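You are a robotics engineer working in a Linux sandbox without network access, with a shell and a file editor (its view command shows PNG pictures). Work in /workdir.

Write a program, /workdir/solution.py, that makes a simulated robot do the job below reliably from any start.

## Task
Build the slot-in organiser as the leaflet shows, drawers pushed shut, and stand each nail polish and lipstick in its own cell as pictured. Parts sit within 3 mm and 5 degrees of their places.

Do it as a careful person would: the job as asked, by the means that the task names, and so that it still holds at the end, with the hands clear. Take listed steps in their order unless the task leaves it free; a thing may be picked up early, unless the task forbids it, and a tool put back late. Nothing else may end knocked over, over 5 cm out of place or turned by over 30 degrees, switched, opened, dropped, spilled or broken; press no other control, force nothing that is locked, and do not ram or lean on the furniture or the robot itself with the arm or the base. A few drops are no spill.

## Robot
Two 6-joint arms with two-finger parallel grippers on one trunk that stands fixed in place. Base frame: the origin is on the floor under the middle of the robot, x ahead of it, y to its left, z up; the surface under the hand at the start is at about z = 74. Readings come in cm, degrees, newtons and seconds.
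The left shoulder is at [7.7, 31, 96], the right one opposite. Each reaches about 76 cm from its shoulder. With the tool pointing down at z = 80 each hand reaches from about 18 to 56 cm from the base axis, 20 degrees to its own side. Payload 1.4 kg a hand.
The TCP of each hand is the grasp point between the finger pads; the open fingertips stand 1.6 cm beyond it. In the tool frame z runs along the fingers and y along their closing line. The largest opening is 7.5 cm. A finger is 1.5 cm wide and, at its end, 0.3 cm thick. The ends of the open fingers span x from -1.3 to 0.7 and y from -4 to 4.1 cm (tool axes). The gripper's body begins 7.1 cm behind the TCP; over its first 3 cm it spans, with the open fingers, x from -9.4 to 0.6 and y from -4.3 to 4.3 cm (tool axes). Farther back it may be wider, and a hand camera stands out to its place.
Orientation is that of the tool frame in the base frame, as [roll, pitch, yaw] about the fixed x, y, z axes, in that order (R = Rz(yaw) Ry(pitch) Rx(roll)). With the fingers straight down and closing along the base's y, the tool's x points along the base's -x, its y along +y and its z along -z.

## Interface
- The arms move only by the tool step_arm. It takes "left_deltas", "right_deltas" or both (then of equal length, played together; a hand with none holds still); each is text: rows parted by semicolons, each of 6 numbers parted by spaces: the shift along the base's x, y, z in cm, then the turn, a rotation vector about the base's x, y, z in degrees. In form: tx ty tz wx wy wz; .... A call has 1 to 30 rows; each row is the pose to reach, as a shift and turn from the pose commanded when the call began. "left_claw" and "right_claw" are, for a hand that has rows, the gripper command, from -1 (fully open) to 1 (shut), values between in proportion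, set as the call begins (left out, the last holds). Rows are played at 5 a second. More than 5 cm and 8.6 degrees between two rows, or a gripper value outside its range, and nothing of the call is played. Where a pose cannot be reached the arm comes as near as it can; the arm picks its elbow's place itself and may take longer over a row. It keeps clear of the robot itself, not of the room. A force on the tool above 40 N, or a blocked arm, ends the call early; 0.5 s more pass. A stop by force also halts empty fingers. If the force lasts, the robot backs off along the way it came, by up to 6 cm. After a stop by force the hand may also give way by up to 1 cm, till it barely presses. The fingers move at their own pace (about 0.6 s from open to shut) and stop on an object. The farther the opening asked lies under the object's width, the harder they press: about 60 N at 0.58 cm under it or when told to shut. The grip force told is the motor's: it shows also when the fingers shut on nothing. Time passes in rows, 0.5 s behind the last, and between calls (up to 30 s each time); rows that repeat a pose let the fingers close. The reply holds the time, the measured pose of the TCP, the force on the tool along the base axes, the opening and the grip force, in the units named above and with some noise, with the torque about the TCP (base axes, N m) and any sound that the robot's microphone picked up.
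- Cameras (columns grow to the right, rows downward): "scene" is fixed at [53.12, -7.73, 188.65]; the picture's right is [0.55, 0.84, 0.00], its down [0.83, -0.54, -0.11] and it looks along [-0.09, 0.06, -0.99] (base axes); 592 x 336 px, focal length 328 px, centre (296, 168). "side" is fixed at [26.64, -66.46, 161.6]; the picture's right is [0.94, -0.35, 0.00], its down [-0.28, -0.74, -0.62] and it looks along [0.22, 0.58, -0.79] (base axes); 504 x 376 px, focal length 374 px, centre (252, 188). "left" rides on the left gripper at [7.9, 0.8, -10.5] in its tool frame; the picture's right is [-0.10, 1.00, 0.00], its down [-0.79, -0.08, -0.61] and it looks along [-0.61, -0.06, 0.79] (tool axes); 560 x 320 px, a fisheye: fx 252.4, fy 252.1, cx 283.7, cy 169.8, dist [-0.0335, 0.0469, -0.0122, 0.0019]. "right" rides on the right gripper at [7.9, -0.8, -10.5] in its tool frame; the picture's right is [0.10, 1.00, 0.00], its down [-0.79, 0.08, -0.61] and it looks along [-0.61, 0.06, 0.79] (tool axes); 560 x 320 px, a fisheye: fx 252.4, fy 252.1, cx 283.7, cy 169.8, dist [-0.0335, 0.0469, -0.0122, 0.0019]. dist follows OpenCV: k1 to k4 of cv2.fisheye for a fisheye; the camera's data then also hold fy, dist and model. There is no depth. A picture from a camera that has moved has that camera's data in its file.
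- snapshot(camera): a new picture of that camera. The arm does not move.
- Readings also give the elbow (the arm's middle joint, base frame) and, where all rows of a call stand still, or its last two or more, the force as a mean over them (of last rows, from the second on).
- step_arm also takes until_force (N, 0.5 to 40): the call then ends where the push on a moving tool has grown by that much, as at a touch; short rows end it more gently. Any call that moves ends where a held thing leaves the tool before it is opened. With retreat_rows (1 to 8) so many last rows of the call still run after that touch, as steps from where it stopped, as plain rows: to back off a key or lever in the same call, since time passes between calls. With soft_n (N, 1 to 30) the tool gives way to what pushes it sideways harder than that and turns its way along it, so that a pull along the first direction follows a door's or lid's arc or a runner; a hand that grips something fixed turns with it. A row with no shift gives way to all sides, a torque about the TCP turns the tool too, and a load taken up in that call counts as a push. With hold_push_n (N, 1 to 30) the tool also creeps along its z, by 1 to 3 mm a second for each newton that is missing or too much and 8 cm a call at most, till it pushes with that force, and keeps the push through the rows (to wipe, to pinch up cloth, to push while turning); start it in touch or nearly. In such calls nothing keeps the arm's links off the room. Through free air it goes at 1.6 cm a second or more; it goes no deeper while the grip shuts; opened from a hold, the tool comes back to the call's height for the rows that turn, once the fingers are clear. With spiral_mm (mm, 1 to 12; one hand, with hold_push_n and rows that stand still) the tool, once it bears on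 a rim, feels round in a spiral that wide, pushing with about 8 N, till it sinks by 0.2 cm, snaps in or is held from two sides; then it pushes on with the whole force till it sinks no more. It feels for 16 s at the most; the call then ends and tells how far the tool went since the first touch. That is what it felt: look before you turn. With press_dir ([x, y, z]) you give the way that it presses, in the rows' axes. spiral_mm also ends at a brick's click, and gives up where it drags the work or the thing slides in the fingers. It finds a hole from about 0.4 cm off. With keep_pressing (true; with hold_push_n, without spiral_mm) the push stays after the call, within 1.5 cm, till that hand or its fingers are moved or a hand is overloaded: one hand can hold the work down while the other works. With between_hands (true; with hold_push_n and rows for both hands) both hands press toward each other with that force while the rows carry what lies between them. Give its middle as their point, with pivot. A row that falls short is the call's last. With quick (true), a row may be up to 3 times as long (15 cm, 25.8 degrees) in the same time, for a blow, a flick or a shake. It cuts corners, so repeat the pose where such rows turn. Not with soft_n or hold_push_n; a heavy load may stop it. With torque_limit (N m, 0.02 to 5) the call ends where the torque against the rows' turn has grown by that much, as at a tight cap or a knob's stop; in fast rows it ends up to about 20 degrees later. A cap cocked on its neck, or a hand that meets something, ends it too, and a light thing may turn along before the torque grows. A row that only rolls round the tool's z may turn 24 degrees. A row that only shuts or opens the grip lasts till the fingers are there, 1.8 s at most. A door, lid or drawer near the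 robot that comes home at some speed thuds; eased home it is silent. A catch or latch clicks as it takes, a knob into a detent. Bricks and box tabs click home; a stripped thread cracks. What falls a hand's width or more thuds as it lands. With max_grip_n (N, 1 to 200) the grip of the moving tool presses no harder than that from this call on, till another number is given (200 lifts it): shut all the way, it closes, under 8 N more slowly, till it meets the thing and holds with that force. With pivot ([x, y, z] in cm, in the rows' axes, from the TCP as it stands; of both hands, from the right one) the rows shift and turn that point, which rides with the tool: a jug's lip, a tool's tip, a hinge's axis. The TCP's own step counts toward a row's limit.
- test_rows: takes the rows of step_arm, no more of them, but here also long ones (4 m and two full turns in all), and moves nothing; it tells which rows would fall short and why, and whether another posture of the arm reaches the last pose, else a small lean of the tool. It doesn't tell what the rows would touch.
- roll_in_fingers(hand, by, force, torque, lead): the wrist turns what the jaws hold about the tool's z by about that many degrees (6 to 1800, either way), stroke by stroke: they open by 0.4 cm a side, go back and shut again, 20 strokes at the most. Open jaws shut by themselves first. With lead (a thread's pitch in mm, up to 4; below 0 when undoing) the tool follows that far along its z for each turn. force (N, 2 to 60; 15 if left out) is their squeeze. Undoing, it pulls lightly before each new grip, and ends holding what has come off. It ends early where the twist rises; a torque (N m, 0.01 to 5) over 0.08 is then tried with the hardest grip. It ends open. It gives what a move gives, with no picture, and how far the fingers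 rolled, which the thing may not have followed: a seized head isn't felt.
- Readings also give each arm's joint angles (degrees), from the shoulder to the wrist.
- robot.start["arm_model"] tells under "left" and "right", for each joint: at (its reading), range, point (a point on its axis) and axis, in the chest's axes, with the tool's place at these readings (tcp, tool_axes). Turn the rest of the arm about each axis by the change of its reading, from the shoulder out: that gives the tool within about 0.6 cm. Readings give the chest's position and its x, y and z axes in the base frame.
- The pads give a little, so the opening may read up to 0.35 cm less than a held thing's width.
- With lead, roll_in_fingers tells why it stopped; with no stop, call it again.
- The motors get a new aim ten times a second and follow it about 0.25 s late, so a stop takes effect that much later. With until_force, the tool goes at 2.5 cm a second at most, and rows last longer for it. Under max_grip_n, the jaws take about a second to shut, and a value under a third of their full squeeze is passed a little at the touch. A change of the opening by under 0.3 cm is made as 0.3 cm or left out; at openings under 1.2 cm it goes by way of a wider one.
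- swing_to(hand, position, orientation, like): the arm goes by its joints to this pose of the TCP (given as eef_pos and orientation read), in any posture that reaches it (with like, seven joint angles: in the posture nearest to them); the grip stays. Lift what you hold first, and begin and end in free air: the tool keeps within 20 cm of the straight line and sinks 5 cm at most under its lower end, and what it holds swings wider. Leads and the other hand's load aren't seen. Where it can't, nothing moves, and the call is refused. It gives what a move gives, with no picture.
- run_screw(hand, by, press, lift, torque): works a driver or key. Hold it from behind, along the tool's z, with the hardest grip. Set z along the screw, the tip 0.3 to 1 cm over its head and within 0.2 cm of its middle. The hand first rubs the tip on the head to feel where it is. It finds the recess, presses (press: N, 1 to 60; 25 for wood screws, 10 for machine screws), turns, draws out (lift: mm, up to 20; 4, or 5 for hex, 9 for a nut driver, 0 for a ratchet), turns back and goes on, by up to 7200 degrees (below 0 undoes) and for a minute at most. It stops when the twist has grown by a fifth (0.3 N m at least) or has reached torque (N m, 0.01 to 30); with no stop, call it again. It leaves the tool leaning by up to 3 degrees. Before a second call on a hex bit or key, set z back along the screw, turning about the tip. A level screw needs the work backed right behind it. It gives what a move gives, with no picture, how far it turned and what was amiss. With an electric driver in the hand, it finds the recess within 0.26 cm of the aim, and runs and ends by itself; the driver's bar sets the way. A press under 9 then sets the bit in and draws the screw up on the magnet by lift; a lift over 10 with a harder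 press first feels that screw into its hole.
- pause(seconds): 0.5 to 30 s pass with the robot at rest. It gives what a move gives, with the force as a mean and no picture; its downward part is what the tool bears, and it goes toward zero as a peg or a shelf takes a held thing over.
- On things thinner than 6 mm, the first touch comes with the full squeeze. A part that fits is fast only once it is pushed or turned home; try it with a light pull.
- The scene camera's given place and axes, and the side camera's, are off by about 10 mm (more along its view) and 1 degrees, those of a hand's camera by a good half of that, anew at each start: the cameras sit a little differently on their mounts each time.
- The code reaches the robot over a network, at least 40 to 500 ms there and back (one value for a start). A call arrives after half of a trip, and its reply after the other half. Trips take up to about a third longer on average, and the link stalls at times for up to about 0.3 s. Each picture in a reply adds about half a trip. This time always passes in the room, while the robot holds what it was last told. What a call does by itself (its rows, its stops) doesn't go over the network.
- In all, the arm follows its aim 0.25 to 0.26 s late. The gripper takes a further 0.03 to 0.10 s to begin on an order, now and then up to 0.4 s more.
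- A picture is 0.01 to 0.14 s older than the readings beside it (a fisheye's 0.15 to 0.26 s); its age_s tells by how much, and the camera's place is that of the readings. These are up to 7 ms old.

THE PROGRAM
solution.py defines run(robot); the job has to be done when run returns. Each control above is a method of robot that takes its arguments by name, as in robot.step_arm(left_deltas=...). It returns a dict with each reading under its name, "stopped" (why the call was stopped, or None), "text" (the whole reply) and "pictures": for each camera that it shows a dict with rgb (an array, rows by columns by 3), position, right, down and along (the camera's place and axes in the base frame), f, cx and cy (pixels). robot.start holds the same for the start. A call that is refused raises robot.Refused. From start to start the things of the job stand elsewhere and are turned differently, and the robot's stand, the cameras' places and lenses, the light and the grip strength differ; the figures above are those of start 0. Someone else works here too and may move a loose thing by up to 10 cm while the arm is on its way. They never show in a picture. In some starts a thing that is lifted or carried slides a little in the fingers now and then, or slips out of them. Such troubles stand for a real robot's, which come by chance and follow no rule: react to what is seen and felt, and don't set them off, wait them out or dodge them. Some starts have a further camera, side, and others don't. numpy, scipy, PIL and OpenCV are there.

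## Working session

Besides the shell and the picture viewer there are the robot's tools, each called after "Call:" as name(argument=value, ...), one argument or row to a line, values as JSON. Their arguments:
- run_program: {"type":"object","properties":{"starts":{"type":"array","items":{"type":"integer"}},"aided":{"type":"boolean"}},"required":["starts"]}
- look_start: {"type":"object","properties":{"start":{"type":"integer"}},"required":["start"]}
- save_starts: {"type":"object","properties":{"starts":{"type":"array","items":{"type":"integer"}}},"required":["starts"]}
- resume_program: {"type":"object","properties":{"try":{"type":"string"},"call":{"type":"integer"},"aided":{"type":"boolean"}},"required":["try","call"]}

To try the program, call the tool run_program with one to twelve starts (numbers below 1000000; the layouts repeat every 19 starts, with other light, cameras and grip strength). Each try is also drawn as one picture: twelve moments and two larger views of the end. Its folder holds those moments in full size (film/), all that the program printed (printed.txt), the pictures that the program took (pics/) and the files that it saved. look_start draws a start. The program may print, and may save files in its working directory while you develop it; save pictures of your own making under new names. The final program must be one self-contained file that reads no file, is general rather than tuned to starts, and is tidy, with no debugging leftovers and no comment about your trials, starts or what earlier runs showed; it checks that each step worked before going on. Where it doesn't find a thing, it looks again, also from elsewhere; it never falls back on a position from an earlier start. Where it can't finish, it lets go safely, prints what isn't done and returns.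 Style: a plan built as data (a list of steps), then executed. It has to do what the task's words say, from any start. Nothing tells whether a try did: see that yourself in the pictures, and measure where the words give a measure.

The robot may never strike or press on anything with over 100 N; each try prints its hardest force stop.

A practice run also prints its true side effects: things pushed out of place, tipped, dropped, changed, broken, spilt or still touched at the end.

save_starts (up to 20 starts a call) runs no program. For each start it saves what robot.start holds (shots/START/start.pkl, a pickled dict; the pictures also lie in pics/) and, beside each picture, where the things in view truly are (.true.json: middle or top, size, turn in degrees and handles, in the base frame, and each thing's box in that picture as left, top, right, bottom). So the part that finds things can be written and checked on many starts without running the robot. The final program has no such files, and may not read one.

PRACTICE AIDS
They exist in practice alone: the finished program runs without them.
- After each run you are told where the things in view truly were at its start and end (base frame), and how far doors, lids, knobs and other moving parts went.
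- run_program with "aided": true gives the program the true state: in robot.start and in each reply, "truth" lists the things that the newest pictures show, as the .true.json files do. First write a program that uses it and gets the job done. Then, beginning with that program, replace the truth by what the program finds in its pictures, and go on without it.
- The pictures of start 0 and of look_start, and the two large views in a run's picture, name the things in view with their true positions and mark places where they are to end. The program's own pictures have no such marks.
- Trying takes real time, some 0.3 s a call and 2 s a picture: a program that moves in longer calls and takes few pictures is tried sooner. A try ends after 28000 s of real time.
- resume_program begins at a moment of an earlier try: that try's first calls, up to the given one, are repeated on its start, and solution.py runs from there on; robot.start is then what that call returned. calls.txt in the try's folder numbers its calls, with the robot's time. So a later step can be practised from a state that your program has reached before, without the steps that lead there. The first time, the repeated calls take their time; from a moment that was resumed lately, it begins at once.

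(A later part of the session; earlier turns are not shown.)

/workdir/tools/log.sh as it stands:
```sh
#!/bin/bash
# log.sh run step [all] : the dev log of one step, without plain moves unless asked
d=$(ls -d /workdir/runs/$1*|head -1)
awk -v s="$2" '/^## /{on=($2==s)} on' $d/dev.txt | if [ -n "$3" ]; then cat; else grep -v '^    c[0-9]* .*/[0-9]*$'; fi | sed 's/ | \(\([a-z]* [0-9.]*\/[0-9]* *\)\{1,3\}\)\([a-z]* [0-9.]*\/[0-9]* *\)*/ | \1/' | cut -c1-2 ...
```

Call:
run_program(
  starts=[0,3,1],
  aided=true,
)

```text
start 0: the program ran to its end; ended at 619 s after 306 calls; force stops 0; side effects: org long is still touched; picture: runs/022_start0/film.png
truly, at the start (base frame, cm): organiser base middle [51.7, -5.2, 75.0], turned 14.0 degrees; back panel middle [63.7, 26.5, 77.5], turned -90.0 degrees; side panel middle [59.3, 32.8, 77.5], turned -90.0 degrees; side panel middle [59.3, 20.2, 77.5], turned -90.0 degrees; small drawer middle [47.7, -30.5, 76.7], turned -90.0 degrees; small drawer middle [47.7, -42.5, 76.7], turned -90.0 degrees; top deck middle [60.5, -36.5, 76.2], turned -90.0 degrees; long divider middle [54.9, 26.5, 76.0], turned -90.0 degrees; short divider middle [50.7, 32.5, 76.0], turned -90.0 degrees; short divider middle [50.7, 20.5, 76.0], turned -90.0 degrees; short divider middle [46.5, 26.5, 76.0], turned -90.0 degrees; teal nail polish middle [33.6, -36.9, 78.0], turned 130.0 degrees; yellow nail polish middle [41.2, -21.6, 78.0], turned -24.0 degrees; blue nail polish middle [33.9, -42.9, 78.0], turned -93.0 degrees; green nail polish middle [39.7, -37.6, 78.5], turned -81.0 degrees; red lipstick middle [55.0, 12.0, 77.7], turned 39.0 degrees
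truly, at the end (base frame, cm): organiser base middle [39.5, -1.0, 75.0], turned -89.0 degrees; back panel middle [43.2, -1.0, 77.8], turned 91.0 degrees; side panel middle [39.4, 7.9, 77.8], turned 1.0 degrees; side panel middle [39.7, -9.9, 77.8], turned 1.0 degrees; small drawer middle [38.0, -5.4, 77.8], turned -89.0 degrees; small drawer middle [37.9, 3.4, 77.8], turned -89.0 degrees; top deck middle [39.4, -1.0, 81.9], turned -89.0 degrees; long divider middle [39.4, -1.0, 85.9], turned -89.0 degrees; short divider middle [45.4, 32.2, 76.0], turned -89.0 degrees; short divider middle [45.5, 20.2, 76.0], turned -89.0 degrees; short divider middle [41.3, 26.1, 76.0], turned -89.0 degrees; teal nail polish middle [33.6, -36.9, 78.0], turned 130.0 degrees; yellow nail polish middle [41.2, -21.6, 78.0], turned -24.0 degrees; blue nail polish middle [33.9, -42.9, 78.0], turned -93.0 degrees; green nail polish middle [39.7, -37.6, 78.5], turned -81.0 degrees; red lipstick middle [39.2, 53.0, 77.7], turned 68.0 degrees
FAILED 4 back panel c87 the back panel did not slip in
FAILED 10 second drawer c236 the second drawer is not where it was
FAILED 12 long divider c294 the long divider did not go home
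FAILED 12 long divider c306 the long divider did not slip in
FAILED 12 long divider c306 no clear way back for the right hand

start 3: the program ran to its end; ended at 1041 s after 408 calls; force stops 0; side effects: none; picture: runs/022_start3/film.png
truly, at the start (base frame, cm): organiser base middle [50.3, -9.8, 75.0], turned -174.0 degrees; back panel middle [58.7, 21.5, 77.5], turned -90.0 degrees; side panel middle [54.3, 27.8, 77.5], turned -90.0 degrees; side panel middle [54.3, 15.2, 77.5], turned -90.0 degrees; small drawer middle [43.4, -37.1, 76.7], turned -94.0 degrees; small drawer middle [42.6, -49.1, 76.7], turned -94.0 degrees; top deck middle [55.7, -43.9, 76.2], turned -94.0 degrees; long divider middle [49.9, 21.5, 76.0], turned -90.0 degrees; short divider middle [45.7, 27.5, 76.0], turned -90.0 degrees; short divider middle [45.7, 15.5, 76.0], turned -90.0 degrees; short divider middle [41.5, 21.5, 76.0], turned -90.0 degrees; teal nail polish middle [29.1, -27.4, 78.0], turned 18.0 degrees; yellow nail polish middle [35.0, -33.8, 78.5], turned -94.0 degrees; blue nail polish middle [32.4, -47.1, 78.5], turned 71.0 degrees; green nail polish middle [34.6, -39.6, 78.5], turned -94.0 degrees; red lipstick middle [63.9, 29.0, 77.7], turned 162.0 degrees
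truly, at the end (base frame, cm): organiser base middle [39.0, -6.0, 75.0], turned -121.0 degrees; back panel middle [42.1, -7.9, 77.8], turned -121.0 degrees; side panel middle [43.7, 1.6, 77.8], turned -31.0 degrees; side panel middle [34.4, -13.7, 77.8], turned -31.0 degrees; small drawer middle [35.3, -9.0, 77.8], turned -121.0 degrees; small drawer middle [39.9, -1.4, 77.8], turned -121.0 degrees; top deck middle [39.0, -6.0, 81.9], turned -121.0 degrees; long divider middle [39.0, -6.0, 82.7], turned -121.0 degrees; short divider middle [41.2, -2.2, 82.7], turned -31.0 degrees; short divider middle [36.7, -9.7, 82.7], turned -31.0 degrees; short divider middle [39.0, -6.0, 82.7], turned -31.0 degrees; teal nail polish middle [29.1, -27.4, 78.0], turned 18.0 degrees; yellow nail polish middle [35.0, -33.8, 78.5], turned -94.0 degrees; blue nail polish middle [32.4, -47.1, 78.5], turned 71.0 degrees; green nail polish middle [34.6, -39.6, 78.5], turned -94.0 degrees; red lipstick middle [63.9, 29.0, 77.7], turned 162.0 degrees
FAILED 13 left divider c302 the left divider is not where it was
FAILED 13 left divider c321 the left divider is not where it was
FAILED 17 teal polish c400 the teal polish is not where it was
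FAILED 17 teal polish c404 the teal polish is not where it was
FAILED 17 teal polish c408 the teal polish is not where it was

start 1: the program ran to its end; ended at 347 s after 149 calls; force stops 0; side effects: org side2 is still touched; picture: runs/022_start1/film.png
truly, at the start (base frame, cm): organiser base middle [45.2, -2.8, 75.0], turned -19.0 degrees; back panel middle [58.7, 21.5, 77.5], turned -90.0 degrees; side panel middle [54.3, 27.8, 77.5], turned -90.0 degrees; side panel middle [54.3, 15.2, 77.5], turned -90.0 degrees; small drawer middle [41.2, -38.2, 76.7], turned 90.0 degrees; small drawer middle [41.5, -48.1, 76.7], turned -92.0 degrees; top deck middle [54.5, -42.6, 76.2], turned -92.0 degrees; long divider middle [49.9, 21.5, 76.0], turned -90.0 degrees; short divider middle [45.7, 27.5, 76.0], turned -90.0 degrees; short divider middle [45.7, 15.5, 76.0], turned -90.0 degrees; short divider middle [41.5, 21.5, 76.0], turned -90.0 degrees; teal nail polish middle [33.0, -44.6, 78.5], turned -92.0 degrees; yellow nail polish middle [33.4, -21.8, 78.0], turned 62.0 degrees; blue nail polish middle [32.8, -50.4, 78.5], turned -92.0 degrees; green nail polish middle [33.3, -38.8, 78.5], turned -92.0 degrees; red lipstick middle [38.4, 32.8, 78.2], turned 89.0 degrees
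truly, at the end (base frame, cm): organiser base middle [38.1, -7.5, 75.0], turned -118.0 degrees; back panel middle [41.3, -9.2, 77.8], turned -118.0 degrees; side panel middle [42.3, 0.3, 77.8], turned -28.0 degrees; side panel middle [34.4, -15.6, 84.0], turned -28.0 degrees; small drawer middle [41.2, -38.2, 76.7], turned 90.0 degrees; small drawer middle [41.5, -48.1, 76.7], turned -92.0 degrees; top deck middle [54.5, -42.6, 76.2], turned -92.0 degrees; long divider middle [49.9, 21.5, 76.0], turned -90.0 degrees; short divider middle [45.7, 27.5, 76.0], turned -90.0 degrees; short divider middle [45.7, 15.5, 76.0], turned -90.0 degrees; short divider middle [41.5, 21.5, 76.0], turned -90.0 degrees; teal nail polish middle [33.0, -44.6, 78.5], turned -92.0 degrees; yellow nail polish middle [51.0, -20.3, 78.0], turned 107.0 degrees; blue nail polish middle [32.8, -50.4, 78.5], turned -92.0 degrees; green nail polish middle [33.3, -38.8, 78.5], turned -92.0 degrees; red lipstick middle [38.4, 32.8, 78.2], turned 89.0 degrees
FAILED 6 right side c124 the right side did not slip in
FAILED 6 right side c137 the right side did not slip in
FAILED 6 right side c149 the right side did not slip in
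```

```bash
cd /workdir && tools/log.sh 022_start0 12 | head -70; echo ------; tools/log.sh 022_start1 6 | head -70
```

```text
## 12 fit_in long divider 0
  L274 0.2s l[-0.64 0.04 -0.28 0.5 -0.8 0.5] | londiv 0.98/75 rac 0.89/63 lefdiv 0.94/60 
     truth londiv err[-0.40 0.16 -0.01] yaw -90.0/-89 tilt 0.0/0
  L277 0.2s l[-0.04 -0.07 0.00 0.0 0.0 0.0] | londiv 0.97/84 rac 0.77/60 lefdiv 0.88/73 
     truth londiv err[-0.43 0.15 -0.00] yaw -89.9/-89 tilt 0.3/0
  L282 0.2s l[0.37 0.17 0.09 -0.2 0.6 -0.0] | londiv 0.85/34 dec 0.94/321  grip[-0.19 0.01 -0.13 -0.3 -0.8 -0.1]
     truth londiv err[-0.52 0.40 0.77] yaw -89.6/-89 tilt 6.2/6 dec err[-0.54 -0.05 0.04] yaw -89.6/-89 tilt 0.3/0
  L284 0.2s l[0.03 0.01 -0.01 0.0 0.0 -0.0] | londiv 0.78/40 dec 0.92/335  grip[-0.04 0.01 0.05 -0.0 0.0 0.0]
     truth londiv err[-0.49 0.40 0.73] yaw -89.2/-89 tilt 5.7/5 dec err[-0.55 -0.07 0.04] yaw -89.6/-89 tilt 0.3/0
  L286 0.2s l[-0.00 0.00 -0.00 -0.0 -0.0 -0.0] | londiv 0.79/40 dec 0.92/320  grip[-0.01 0.00 0.01 0.0 0.1 0.0]
     truth londiv err[-0.52 0.45 0.80] yaw -89.3/-89 tilt 5.9/6 dec err[-0.55 -0.07 0.04] yaw -89.6/-89 tilt 0.3/0
   stroke spot [0.81 0.10 2.63] want [0.75 0.00 2.33] rot [0.0 -6.1 0.2] want [0.0 -6.0 0.0]
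   stroke spot [-0.66 0.11 1.64] want [-0.15 0.00 1.39] rot [0.1 -5.0 0.1] want [0.0 -6.0 0.0]
   stroke spot [-0.77 0.02 1.39] want [-0.05 0.00 1.40] rot [-0.4 1.1 0.2] want [0.0 0.0 0.0]
   stroke spot [-0.35 -0.05 0.65] want [0.00 0.00 0.00] rot [0.1 0.8 -0.0] want [0.0 0.0 0.0]
   stroke spot [-0.30 -0.08 0.56] want [0.00 0.00 0.00] rot [0.3 0.8 -0.1] want [0.0 0.0 0.0]
  L292 0.2s l[0.02 0.05 -0.17 0.0 0.1 -0.0] | londiv 0.78/38 dec 0.92/300  grip[0.06 -0.01 -0.01 -0.3 -0.2 0.0]
     truth londiv err[-0.55 0.25 0.73] yaw -89.7/-89 tilt 0.8/1 dec err[-0.56 -0.11 0.01] yaw -89.6/-89 tilt 0.3/0
   misfit 2.76 [-0.38 0.00 0.72 0.0 0.7 -0.0]
FAILED the long divider did not go home
== f12_0 call 294 cpu 57
## 12 fit_in long divider 1
  L296 0.1s l[-0.05 -0.08 0.19 0.0 -0.0 0.0] | londiv 0.78/40 dec 0.92/316  grip[-0.01 0.01 0.04 0.0 0.0 -0.0]
     truth londiv err[-0.42 0.53 0.77] yaw -89.8/-89 tilt 6.0/7 dec err[-0.43 0.01 0.03] yaw -89.5/-89 tilt 0.4/0
  L298 0.1s l[-0.01 0.02 -0.02 -0.0 0.0 0.0] | londiv 0.76/40 dec 0.92/322  grip[-0.00 -0.00 0.03 0.0 -0.1 -0.1]
     truth londiv err[-0.39 0.50 0.79] yaw -89.8/-89 tilt 6.2/7 dec err[-0.44 0.01 0.02] yaw -89.5/-89 tilt 0.4/0
  L300 0.1s l[-0.00 -0.01 -0.01 0.0 -0.0 0.0] | londiv 0.77/40 dec 0.92/323  grip[-0.00 0.00 0.02 0.0 -0.1 -0.0]
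     truth londiv err[-0.39 0.55 0.82] yaw -89.5/-89 tilt 6.1/7 dec err[-0.43 0.01 0.02] yaw -89.4/-89 tilt 0.4/0
   stroke spot [0.62 -0.00 2.30] want [0.75 0.00 2.33] rot [-0.1 -6.0 0.1] want [0.0 -6.0 0.0]
   stroke spot [-0.51 0.07 1.41] want [-0.15 0.00 1.39] rot [-0.2 -5.5 -0.0] want [0.0 -6.0 0.0]
   stroke spot [-0.62 -0.05 1.85] want [-0.05 0.00 1.40] rot [-0.4 0.5 0.3] want [0.0 0.0 0.0]
   stroke spot [-0.37 0.04 1.53] want [0.00 0.00 0.00] rot [0.8 0.4 0.0] want [0.0 0.0 0.0]
FAILED the long divider did not slip in
== f12_1 call 306 cpu 62
## 12 fit_in long divider 2
FAILED no clear way back for the right hand
== f12_2 call 306 cpu 63
------
## 6 fit_in right side 0
  L105 0.3s l[-0.38 -0.54 0.47 1.7 -0.2 -0.3] | rigsid 0.94/43 rac 0.97/45 londiv 0.88/63 
     truth rigsid err[0.02 -0.80 0.02] yaw -90.5/-90 tilt 0.2/0
  L108 0.2s l[0.11 0.05 -0.05 -0.1 -0.1 -0.1] | rigsid 0.77/56 rac 0.95/46 londiv 0.90/90 
     truth rigsid err[0.01 -0.82 0.03] yaw -90.6/-90 tilt 0.4/0
  L116 0.4s l[-0.23 0.46 0.66 0.9 -1.2 -1.2] r[1.02 1.66 0.96 -3.6 1.5 -2.3] | rigsid 0.75/104 bas 0.93/153 bacpan 0.81/142 grip[-0.01 -0.02 0.05 -0.0 0.1 -0.1]
     truth rigsid err[-0.43 -0.89 -0.11] yaw -27.6/-27 tilt 7.9/8 bas err[-0.41 -0.87 0.00] yaw -118.4/-118 tilt 0.0/0
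  L119 0.4s l[-0.02 0.04 -0.04 -0.0 -0.1 0.1] r[-0.00 0.10 0.04 0.1 -0.0 0.1] | rigsid 0.73/108 bas 0.97/156 bacpan 0.76/136 grip[-0.03 -0.00 0.02 -0.0 -0.0 -0.1]
     truth rigsid err[-0.51 -0.87 -0.09] yaw -28.3/-28 tilt 6.0/6 bas err[-0.40 -0.88 -0.00] yaw -118.4/-118 tilt 0.1/0
   stroke spot [0.56 -0.10 5.38] want [1.00 -0.30 6.00] rot [-5.6 1.0 -0.0] want [-6.0 0.0 0.0]
   stroke spot [0.61 0.26 5.17] want [1.00 0.15 5.80] rot [-5.3 0.8 0.0] want [-6.0 0.0 0.0]
   stroke spot [0.21 0.11 4.15] want [1.00 0.00 5.30] rot [0.2 1.7 -0.4] want [0.0 0.0 0.0]
FAILED the right side did not slip in
== f6_0 call 124 cpu 33
## 6 fit_in right side 1
  L129 0.4s l[-0.10 -0.01 -0.04 -0.0 -0.5 0.1] r[0.16 0.13 0.06 -0.3 0.5 0.1] | rigsid 0.75/109 bas 0.98/160 bacpan 0.89/133 grip[0.05 0.01 0.04 0.1 -0.5 -0.0]
     truth rigsid err[-0.44 -0.97 -0.08] yaw -28.4/-28 tilt 6.1/6 bas err[-0.43 -1.00 -0.00] yaw -118.4/-118 tilt 0.1/0
  L132 0.4s l[0.01 -0.01 -0.04 0.0 -0.1 0.1] r[0.01 0.04 -0.01 0.0 0.0 0.0] | rigsid 0.78/106 bas 0.94/168 bacpan 0.88/123 grip[-0.00 -0.01 0.01 -0.1 -0.1 -0.0]
     truth rigsid err[-0.49 -0.95 -0.05] yaw -28.6/-28 tilt 6.2/6 bas err[-0.41 -1.00 -0.00] yaw -118.3/-118 tilt 0.1/0
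   stroke spot [0.87 0.11 5.65] want [1.00 0.30 6.00] rot [5.6 0.2 -0.4] want [6.0 0.0 0.0]
   stroke spot [0.63 -0.25 5.19] want [1.00 -0.15 5.80] rot [5.7 1.0 -0.3] want [6.0 0.0 0.0]
   stroke spot [0.26 0.08 4.25] want [1.00 0.00 5.30] rot [0.2 1.6 -0.4] want [0.0 0.0 0.0]
FAILED the right side did not slip in
== f6_1 call 137 cpu 34
## 6 fit_in right side 2
  L141 0.4s l[0.20 -0.11 0.06 0.1 0.6 -0.0] r[0.00 0.04 0.01 0.0 -0.1 0.0] | rigsid 0.79/104 bas 0.96/146 bacpan 0.81/131 grip[0.03 -0.00 -0.01 -0.0 -0.0 0.1]
     truth rigsid err[-0.44 -0.88 -0.06] yaw -28.4/-28 tilt 5.9/6 bas err[-0.35 -0.96 -0.00] yaw -118.3/-118 tilt 0.2/0
  L144 0.4s l[-0.00 -0.04 -0.00 0.1 0.0 -0.0] r[-0.01 0.03 0.03 0.0 -0.0 0.1] | rigsid 0.79/106 bas 0.97/142 bacpan 0.80/132 grip[-0.02 -0.00 0.01 -0.0 -0.0 -0.0]
     truth rigsid err[-0.45 -0.88 -0.05] yaw -28.4/-28 tilt 6.0/6 bas err[-0.35 -0.94 -0.01] yaw -118.3/-118 tilt 0.2/0
   stroke spot [0.65 -0.08 5.30] want [1.00 -0.30 6.00] rot [-5.6 0.7 -0.0] want [-6.0 0.0 0.0]
   stroke spot [0.67 0.03 5.22] want [1.00 0.15 5.80] rot [-5.8 0.5 -0.3] want [-6.0 0.0 0.0]
   stroke spot [0.34 -0.16 4.46] want [1.00 0.00 5.30] rot [-0.1 1.1 -0.5] want [0.0 0.0 0.0]
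FAILED the right side did not slip in
== f6_2 call 149 cpu 35
```

View /workdir/runs/022_start3/film.png

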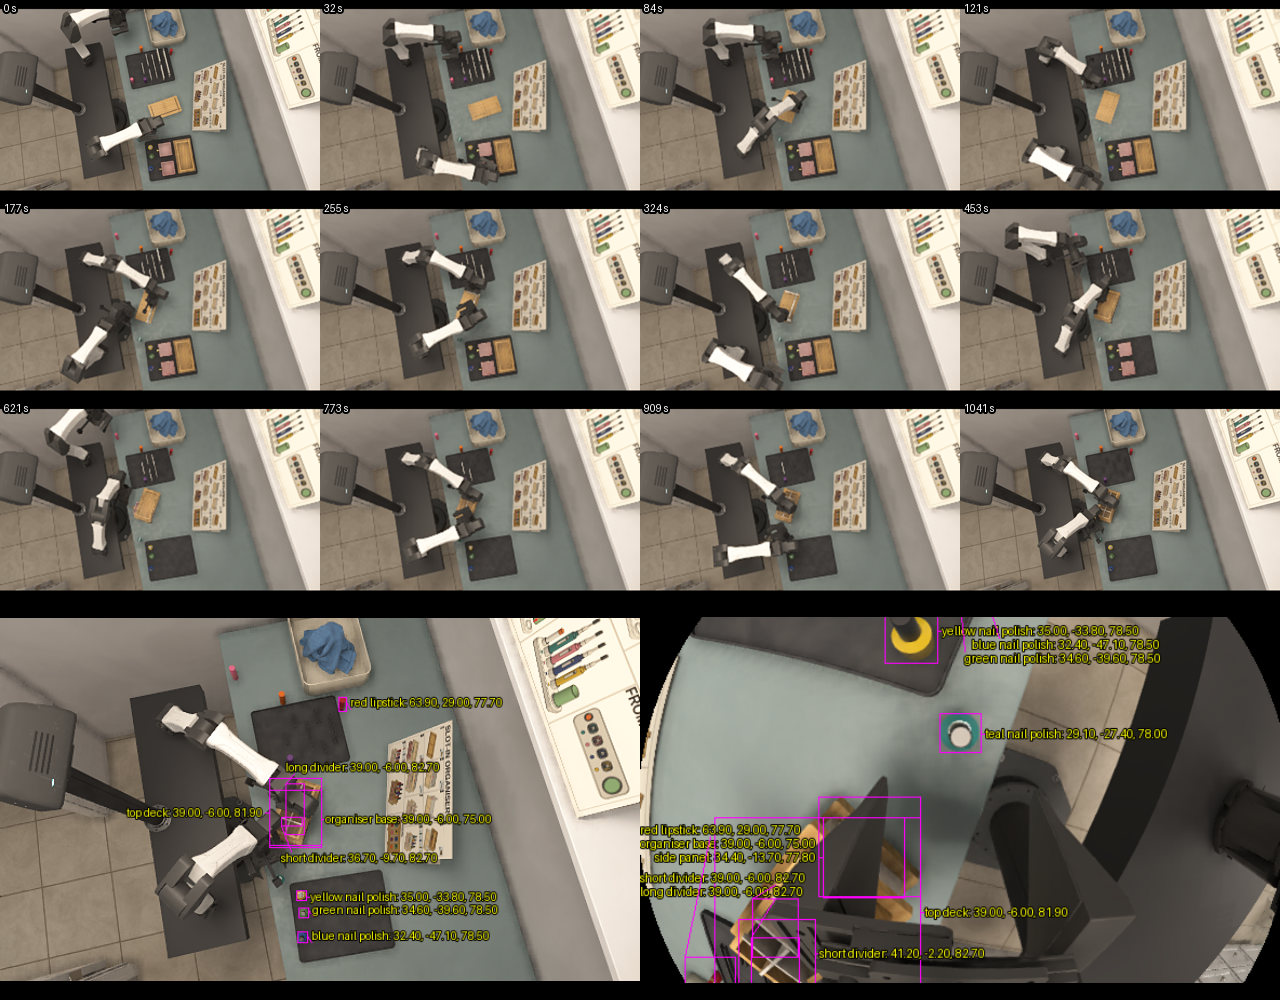

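```bash
cd /workdir && cat tools/mont.py; tools/log.sh 022_start1 6 all | sed -n 10,32p; echo; tools/log.sh 022_start0 12 all | sed -n 1,24p
```

```text
import sys,cv2,numpy as np
# usage: mont.py out scale cols rot files...
out,sc,cols,rot=sys.argv[1],float(sys.argv[2]),int(sys.argv[3]),int(sys.argv[4])
ims=[]
for f in sys.argv[5:]:
    im=cv2.imread(f)
    if im is None: continue
    if rot: im=im[::-1,::-1].copy()
    im=cv2.resize(im,None,fx=sc,fy=sc,interpolation=cv2.INTER_CUBIC if sc>1 else cv2.INTER_AREA)
    cv2.putText(im,f.split('/')[-1][:-4],(5,18),0,0.55,(0,255,255),2)
    ims.append(im)
H=max(i.shape[0] for i in ims);W=max(i.shape[1] for i in ims)
ims=[np.pad(i,((0,H-i.shape[0]),(0,W-i.shape[1]),(0,0))) for i in ims]
while len(ims)%cols: ims.append(ims[0]*0)
cv2.imwrite(out,np.vstack([np.hstack(ims[i:i+cols]) for i in range(0,len(ims),cols)]))
    c110 t267 l n4 at[54.8 15.8 80.3] off[-0.05 -0.02 -0.05 -0.1 0.1 -0.0] F[-1 2 0] w0.51/52
    c111 t270 l n8 at[54.6 15.8 81.9] off[-0.13 0.05 -0.22 0.0 0.2 0.1] F[0 0 0] w0.51/52
    c112 t274 r n17 at[20.9 -42.5 103.2] off[-0.01 0.06 0.16 -0.3 -0.3 0.2] F[0 1 0] w7.41/0
    c113 t280 l n23 at[34.9 -16.2 89.0] off[-0.04 -0.10 0.13 -0.4 0.0 0.0] F[1 -1 1] w0.51/52
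    c114 t284 r n18 at[25.1 -26.9 97.4] off[-0.09 0.02 -0.01 0.1 -0.0 0.5] F[0 -1 1] w7.41/0
  L116 0.4s l[-0.23 0.46 0.66 0.9 -1.2 -1.2] r[1.02 1.66 0.96 -3.6 1.5 -2.3] | rigsid 0.75/104 bas 0.93/153 bacpan 0.81/142 grip[-0.01 -0.02 0.05 -0.0 0.1 -0.1]
     truth rigsid err[-0.43 -0.89 -0.11] yaw -27.6/-27 tilt 7.9/8 bas err[-0.41 -0.87 0.00] yaw -118.4/-118 tilt 0.0/0
    c117 t288 l n6 at[34.0 -16.2 87.8] off[-0.04 0.02 -0.03 -0.1 0.0 0.1] F[0 1 -0] w0.51/52
  L119 0.4s l[-0.02 0.04 -0.04 -0.0 -0.1 0.1] r[-0.00 0.10 0.04 0.1 -0.0 0.1] | rigsid 0.73/108 bas 0.97/156 bacpan 0.76/136 grip[-0.03 -0.00 0.02 -0.0 -0.0 -0.1]
     truth rigsid err[-0.51 -0.87 -0.09] yaw -28.3/-28 tilt 6.0/6 bas err[-0.40 -0.88 -0.00] yaw -118.4/-118 tilt 0.1/0
    c120 t291 l n6 at[33.8 -16.0 86.5] off[-0.23 0.31 -0.56 0.9 0.6 -0.1] F[-1 0 -0] w0.51/52
   stroke spot [0.56 -0.10 5.38] want [1.00 -0.30 6.00] rot [-5.6 1.0 -0.0] want [-6.0 0.0 0.0]
    c121 t293 l n9 at[34.0 -15.7 86.3] off[-0.25 0.19 -0.58 1.0 0.4 -0.0] F[1 -3 -1] w0.51/52
   stroke spot [0.61 0.26 5.17] want [1.00 0.15 5.80] rot [-5.3 0.8 0.0] want [-6.0 0.0 0.0]
    c122 t296 l n11 at[33.4 -16.2 85.3] off[-0.50 0.40 -1.06 1.1 1.4 -0.4] F[0 1 -1] w0.51/52
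   stroke spot [0.21 0.11 4.15] want [1.00 0.00 5.30] rot [0.2 1.7 -0.4] want [0.0 0.0 0.0]
    c123 t298 l n3 at[33.2 -16.2 85.1] off[-0.20 -0.08 -0.24 -0.1 0.0 -0.2] F[0 1 -0] w0.51/52
    c124 t300 l n10 at[33.1 -16.2 87.6] off[-0.12 0.01 -0.25 0.4 0.3 0.1] F[0 1 -1] w0.51/52
FAILED the right side did not slip in
== f6_0 call 124 cpu 33
## 6 fit_in right side 1
    c125 t305 r n17 at[20.9 -42.5 103.0] off[-0.04 0.06 -0.11 0.0 0.0 -0.0] F[1 0 0] w7.41/0
    c126 t306 l n4 at[33.7 -16.8 89.4] off[-0.04 0.00 0.18 -0.3 -0.2 0.1] F[0 2 -1] w0.51/52

## 12 fit_in long divider 0
    c273 t546 l n16 at[49.5 28.1 84.1] off[-0.04 0.14 -0.06 -0.0 -0.0 -0.2] F[-2 -0 0] w7.41/0
  L274 0.2s l[-0.64 0.04 -0.28 0.5 -0.8 0.5] | londiv 0.98/75 rac 0.89/63 lefdiv 0.94/60 
     truth londiv err[-0.40 0.16 -0.01] yaw -90.0/-89 tilt 0.0/0
    c275 t548 l n4 at[49.5 28.1 84.1] off[-0.06 0.13 -0.09 -0.0 0.2 -0.2] F[-1 -0 1] w2.01/0
    c276 t550 l n10 at[49.6 28.6 80.0] off[0.08 -0.03 0.06 -0.2 0.1 0.1] F[0 -0 1] w2.01/0
  L277 0.2s l[-0.04 -0.07 0.00 0.0 0.0 0.0] | londiv 0.97/84 rac 0.77/60 lefdiv 0.88/73 
     truth londiv err[-0.43 0.15 -0.00] yaw -89.9/-89 tilt 0.3/0
    c278 t553 l n8 at[49.5 28.6 77.9] off[-0.07 -0.03 -0.03 -0.1 0.0 -0.1] F[0 -0 -0] w2.01/0
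    c279 t554 l n4 at[49.5 28.7 77.8] off[-0.02 0.01 -0.04 0.0 0.0 -0.2] F[-1 0 0] w0.30/60
    c280 t557 l n8 at[49.5 28.7 79.4] off[-0.01 0.05 -0.24 0.2 0.2 0.1] F[-1 0 -1] w0.27/60
    c281 t561 l n18 at[39.1 0.7 89.6] off[-0.20 -0.05 -0.09 -0.1 0.2 0.0] F[1 -1 0] w0.27/60
  L282 0.2s l[0.37 0.17 0.09 -0.2 0.6 -0.0] | londiv 0.85/34 dec 0.94/321  grip[-0.19 0.01 -0.13 -0.3 -0.8 -0.1]
     truth londiv err[-0.52 0.40 0.77] yaw -89.6/-89 tilt 6.2/6 dec err[-0.54 -0.05 0.04] yaw -89.6/-89 tilt 0.3/0
    c283 t568 l n6 at[39.0 0.1 88.2] off[-0.12 0.10 -0.35 0.2 0.3 0.2] F[0 0 0] w0.27/60
  L284 0.2s l[0.03 0.01 -0.01 0.0 0.0 -0.0] | londiv 0.78/40 dec 0.92/335  grip[-0.04 0.01 0.05 -0.0 0.0 0.0]
     truth londiv err[-0.49 0.40 0.73] yaw -89.2/-89 tilt 5.7/5 dec err[-0.55 -0.07 0.04] yaw -89.6/-89 tilt 0.3/0
    c285 t569 l n4 at[39.1 0.0 88.5] off[0.04 0.06 -0.06 0.0 0.1 0.3] F[-1 1 -2] w0.27/60
  L286 0.2s l[-0.00 0.00 -0.00 -0.0 -0.0 -0.0] | londiv 0.79/40 dec 0.92/320  grip[-0.01 0.00 0.01 0.0 0.1 0.0]
     truth londiv err[-0.52 0.45 0.80] yaw -89.3/-89 tilt 5.9/6 dec err[-0.55 -0.07 0.04] yaw -89.6/-89 tilt 0.3/0
    c287 t571 l n6 at[39.1 -0.1 87.2] off[0.10 -0.05 0.30 -0.1 -0.0 0.2] F[1 0 -0] w0.27/60
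   stroke spot [0.81 0.10 2.63] want [0.75 0.00 2.33] rot [0.0 -6.1 0.2] want [0.0 -6.0 0.0]
    c288 t576 l n21 at[39.2 1.2 87.1] off[0.13 0.45 0.13 1.0 -0.0 0.2] F[2 -0 0] w0.27/59
   stroke spot [-0.66 0.11 1.64] want [-0.15 0.00 1.39] rot [0.1 -5.0 0.1] want [0.0 -6.0 0.0]
```

View /workdir/runs/022_start0/L0282.jpg

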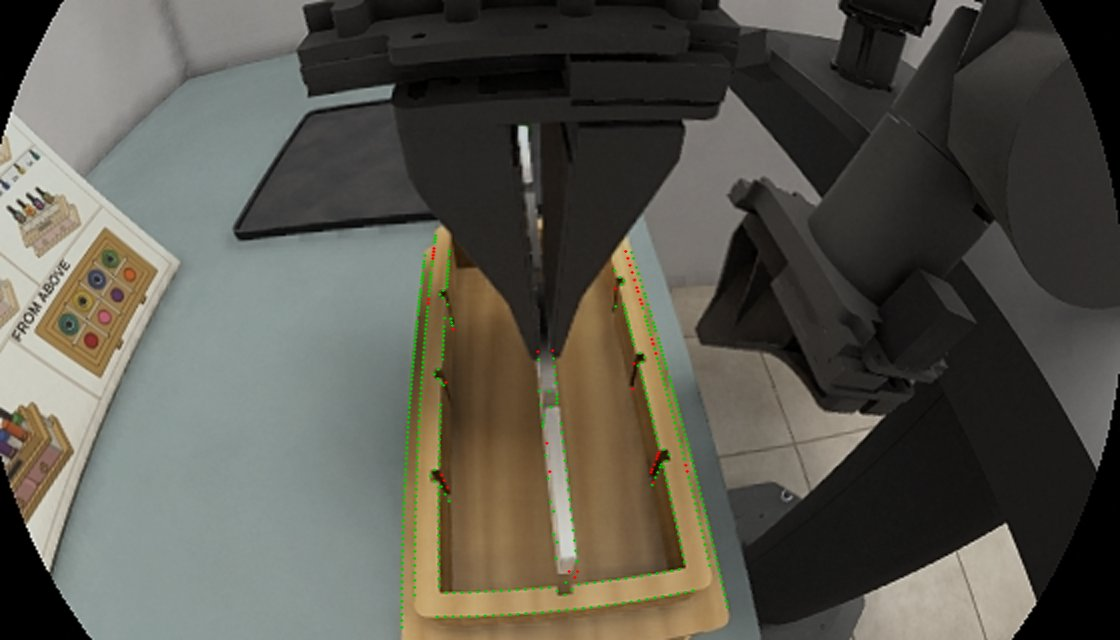

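```bash
cd /workdir && tools/log.sh 022_start3 13 | grep -v stroke | head -40; echo; tools/log.sh 022_start3 17 | head -12; echo; tools/log.sh 022_start0 10 | head -24; echo;  tools/log.sh 022_start0 4 | grep -B8 -m1 FAILED
```

```text
## 13 fit_in left divider 0
  L278 0.2s l[0.24 -0.31 -0.38 0.1 0.4 0.5] | lefdiv 0.94/30 rac 0.62/82 middiv 0.75/12 
     truth lefdiv err[-0.52 -0.04 0.04] yaw -89.8/-90 tilt 0.7/0
  L281 0.2s l[0.12 -0.04 -0.03 -0.2 0.1 -0.1] | lefdiv 0.92/48 rac 0.56/89 middiv 0.26/10 
     truth lefdiv err[-0.51 -0.02 0.05] yaw -89.8/-90 tilt 0.1/0
  L288 0.4s l[-0.28 -0.15 0.41 -0.5 0.2 -0.5] r[0.30 0.10 -0.12 0.8 1.7 0.7] | lefdiv 0.90/56 dec 0.87/638 londiv 0.92/139 grip[0.10 0.01 0.13 0.1 -0.7 -0.4]
     truth lefdiv err[-0.04 0.47 0.02] yaw -30.1/-31 tilt 6.6/7 dec err[-0.01 0.34 -0.02] yaw -120.5/-121 tilt 0.3/0
  L291 0.3s l[0.03 -0.08 0.05 -0.0 0.0 0.2] r[-0.08 0.02 0.01 0.0 0.2 0.0] | lefdiv 0.93/56 dec 0.93/641 londiv 0.94/139 grip[0.01 -0.00 -0.00 -0.1 0.4 -0.1]
     truth lefdiv err[-0.05 0.47 0.04] yaw -30.6/-31 tilt 7.1/7 dec err[0.03 0.35 -0.01] yaw -120.5/-121 tilt 0.2/0
  L300 0.3s l[-0.06 -0.05 -0.08 0.1 -0.0 -0.0] r[-0.01 0.03 0.01 -0.0 0.0 0.0] | lefdiv 0.49/21 dec 0.92/638 londiv 0.95/127 grip[-0.02 0.00 0.01 -0.0 -0.3 0.0]
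     truth lefdiv err[-0.04 0.42 0.02] yaw -30.5/-31 tilt 0.5/0 dec err[0.08 0.37 -0.02] yaw -120.3/-121 tilt 0.2/0
  L300w 0.5s l[-0.06 -0.08 -0.10 0.1 0.0 0.0] r[-0.01 0.04 -0.04 -0.0 0.1 0.1] | lefdiv 0.37/27 dec 0.92/638 londiv 0.95/127 grip[-0.05 0.01 0.05 -0.1 -0.3 0.1]
     truth lefdiv err[-0.09 0.42 0.07] yaw -30.4/-31 tilt 0.5/0 dec err[0.05 0.35 0.00] yaw -120.4/-121 tilt 0.2/0
FAILED the left divider is not where it was
== f13_0 call 302 cpu 53
## 13 fit_in left divider 1
  L307 0.4s l[-0.02 0.05 0.00 0.0 0.2 0.3] r[-0.04 -0.05 -0.16 1.3 1.1 0.6] | lefdiv 0.86/54 dec 0.93/611 londiv 0.96/131 grip[0.04 -0.00 -0.05 0.0 -0.4 -0.0]
     truth lefdiv err[-0.05 0.41 -0.02] yaw -30.7/-31 tilt 7.0/7 dec err[0.02 0.36 -0.02] yaw -120.9/-121 tilt 0.3/0
  L310 0.4s l[-0.00 0.00 0.03 0.0 0.1 0.0] r[-0.02 0.01 0.01 0.1 0.0 0.1] | lefdiv 0.87/54 dec 0.95/622 londiv 0.95/134 grip[-0.01 -0.00 0.02 -0.0 0.0 -0.1]
     truth lefdiv err[-0.07 0.37 -0.05] yaw -30.9/-31 tilt 6.9/7 dec err[0.02 0.35 0.00] yaw -120.9/-121 tilt 0.3/0
  L319 0.4s l[-0.01 -0.08 -0.03 -0.0 -0.1 0.1] r[-0.00 0.03 0.02 0.0 0.0 -0.0] | lefdiv 0.38/29 dec 0.91/596 londiv 0.95/113 grip[-0.02 0.00 0.01 0.0 -0.1 0.0]
     truth lefdiv err[-0.04 0.37 0.01] yaw -30.9/-31 tilt 0.3/1 dec err[0.04 0.37 -0.00] yaw -120.7/-121 tilt 0.1/0
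  L319w 0.5s l[-0.02 -0.10 -0.04 -0.0 -0.2 0.2] r[0.01 0.03 0.01 0.0 0.0 0.0] | lefdiv 0.40/31 dec 0.91/594 londiv 0.95/114 grip[-0.06 0.01 0.11 -0.1 -0.5 0.1]
     truth lefdiv err[-0.08 0.39 0.12] yaw -30.9/-31 tilt 0.6/1 dec err[0.02 0.36 0.00] yaw -120.7/-121 tilt 0.2/0
FAILED the left divider is not where it was
== f13_1 call 321 cpu 56
## 13 fit_in left divider 2
  L325 0.3s l[0.05 0.02 0.02 -0.2 0.0 0.0] r[-0.12 0.06 -0.02 -0.0 0.1 0.3] | lefdiv 0.92/55 dec 0.93/567 londiv 0.91/118 grip[-0.01 -0.01 -0.01 -0.1 0.1 -0.0]
     truth lefdiv err[0.01 0.40 0.00] yaw -30.9/-31 tilt 6.9/7 dec err[-0.01 0.37 -0.00] yaw -120.8/-121 tilt 0.1/0
  L328 0.4s l[0.00 -0.00 -0.03 0.1 -0.0 0.0] r[-0.03 0.02 0.01 0.0 0.1 0.1] | lefdiv 0.92/54 dec 0.93/565 londiv 0.93/119 grip[-0.02 -0.00 0.00 -0.0 0.2 -0.0]
     truth lefdiv err[-0.07 0.37 -0.01] yaw -30.9/-31 tilt 7.2/7 dec err[-0.02 0.37 -0.01] yaw -120.8/-121 tilt 0.1/0
  L337 0.4s l[-0.04 -0.01 -0.01 0.2 -0.0 0.0] r[0.00 -0.01 0.01 0.0 0.1 0.0] | lefdiv 0.75/14 dec 0.93/590 londiv 0.95/121 grip[-0.02 -0.00 -0.01 0.0 0.1 0.0]
     truth lefdiv err[-0.06 0.36 -0.04] yaw -30.8/-31 tilt 0.1/0 dec err[0.03 0.35 -0.00] yaw -120.7/-121 tilt 0.1/0
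   misfit 0.08 [-0.03 0.00 -0.03 -0.0 0.0 -0.1]
== 14 call 340 cpu 57

## 17 fit_in teal polish 0
  L400 0.3s r[0.09 -0.29 -0.13 1.3 -0.7 1.1] | teapol 0.53/54 tra 0.30/37 yelpol 0.08/56 
     truth teapol err[0.30 0.29 0.00] yaw -0.0/18 tilt 0.0/0
  L400w 0.5s r[2.21 0.03 -0.51 1.0 -4.4 -0.6] | teapol 0.51/56 tra 0.86/37 yelpol 0.46/62 
     truth teapol err[-0.43 -0.92 0.00] yaw -0.0/18 tilt 0.0/0
FAILED the teal polish is not where it was
== f17_0 call 400 cpu 65
## 17 fit_in teal polish 1
  find teal polish 1.24 [28.5 -27.4 74.0] yaw 0 tilt 0
  L402 0.1s r[0.02 -0.04 0.07 0.1 0.1 0.0] | teapol 0.62/47
     truth teapol err[-0.58 -0.15 0.00] yaw -0.0/18 tilt 0.0/0
  L402w 0.1s r[0.08 -0.35 -0.58 0.4 1.6 0.1] | teapol 0.65/46

## 10 fit_in second drawer 0
  L236 0.3s r[-0.54 -0.36 -0.27 1.4 -1.6 -0.3] | secdra 0.33/188 tra 0.89/60 grepol 0.65/64 
     truth secdra err[1.17 0.08 0.00] yaw -91.3/-91 tilt 0.0/0
  L236w 0.6s r[-0.81 -3.05 -0.29 1.5 -1.0 0.3] | secdra 0.81/189 tra 0.41/59 grepol 0.05/67 
     truth secdra err[2.35 0.33 -0.01] yaw -91.8/-91 tilt 0.0/0
FAILED the second drawer is not where it was
== f10_0 call 236 cpu 45
## 10 fit_in second drawer 1
  find second drawer 1.75 [45.3 -31.8 74.5] yaw -1 tilt 0
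  L239 0.0s r[-0.11 -0.16 0.03 0.3 -0.1 0.0] | secdra 0.93/58
     truth secdra err[-0.03 0.14 -0.00] yaw -91.5/-91 tilt 0.0/0
  L239 0.0s r[-0.00 0.01 -0.01 0.1 0.0 -0.0] | secdra 0.92/58
     truth secdra err[-0.28 0.08 -0.00] yaw -91.5/-91 tilt 0.0/0
  facing second drawer -92 0.46
  facing second drawer -2 -0.20
  facing second drawer 88 -0.20
  facing second drawer 178 0.00
  L241 0.3s r[0.10 0.27 -0.03 -0.3 0.1 -0.0] | secdra 0.95/168 tra 0.82/58 grepol 0.59/64 
     truth secdra err[-0.38 0.18 -0.03] yaw -90.7/-91 tilt 0.0/0
  L244 0.3s r[0.03 0.02 -0.02 -0.0 0.0 -0.1] | secdra 0.93/195 tra 0.81/47 grepol 0.65/79 
     truth secdra err[-0.42 0.18 -0.04] yaw -90.7/-91 tilt 0.0/0
  L251 0.5s r[0.50 -0.34 0.08 0.5 1.1 0.8] l[0.19 0.13 0.11 -0.4 0.5 -0.2] | secdra 0.73/228 bas 0.66/126 bacpan 0.17/8 grip[-0.07 -0.02 -0.02 -0.2 0.1 0.2]
     truth secdra err[-0.55 0.22 0.01] yaw -90.0/-90 tilt 0.9/1 bas err[-0.60 0.11 0.02] yaw -89.5/-89 tilt 0.1/0
  L254 0.4s r[0.04 -0.01 -0.00 0.0 0.1 0.1] l[-0.00 -0.01 0.02 -0.1 0.1 -0.0] | secdra 0.70/226 bas 0.65/131 bacpan 0.20/8 grip[0.00 -0.00 0.01 -0.0 -0.0 0.0]

     truth bacpan err[-0.32 0.23 -0.09] yaw -88.2/92 tilt 7.1/7 bas err[-0.24 0.21 -0.01] yaw -87.8/-88 tilt 0.1/0
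  L79 0.5s l[-0.01 -0.01 0.02 -0.0 -0.0 -0.0] r[-0.00 -0.01 0.00 -0.0 0.0 -0.0] | bacpan 0.87/149 bas 0.98/301 rac 0.76/23 grip[0.00 -0.00 -0.02 -0.0 -0.0 0.0]
     truth bacpan err[-0.28 0.22 -0.07] yaw -88.2/92 tilt 6.9/7 bas err[-0.24 0.21 -0.00] yaw -87.8/-88 tilt 0.1/0
  L82 0.4s l[-0.00 -0.00 0.00 0.0 0.0 0.0] r[-0.00 -0.01 0.00 -0.0 0.0 -0.0] | bacpan 0.86/150 bas 0.99/301 rac 0.76/23 grip[0.00 -0.00 -0.01 -0.0 -0.0 0.0]
     truth bacpan err[-0.23 0.18 -0.09] yaw -88.2/92 tilt 6.6/6 bas err[-0.24 0.21 -0.01] yaw -87.8/-88 tilt 0.1/0
   stroke spot [0.65 0.19 0.80] want [0.45 0.30 0.70] rot [5.4 -4.2 -0.2] want [6.0 -4.0 -0.0]
   stroke spot [0.56 -0.63 0.66] want [0.45 -0.15 0.40] rot [5.1 -4.0 0.5] want [6.0 -4.0 -0.0]
   stroke spot [-0.30 -0.29 0.59] want [0.20 0.00 0.10] rot [-0.4 -3.0 0.3] want [0.0 -4.0 0.0]
FAILED the back panel did not slip in
```

```bash
cd /workdir && python3 - <<'E'
import cv2,numpy as np
a=cv2.imread('runs/022_start3/L0400.jpg'); b=cv2.imread('runs/022_start3/L0402.jpg'); c=cv2.imread('runs/022_start0/L0241.jpg');d=cv2.imread('runs/022_start3/L0319.jpg')
print(a.shape,d.shape)
cv2.imwrite('v/a.jpg',np.vstack([np.hstack([a[200:640,250:850],b[150:590,250:850]]),np.hstack([d[200:640,260:860],d[740:1180,260:860]])]))
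E
```

```text
(640, 1120, 3) (1280, 1120, 3)
```

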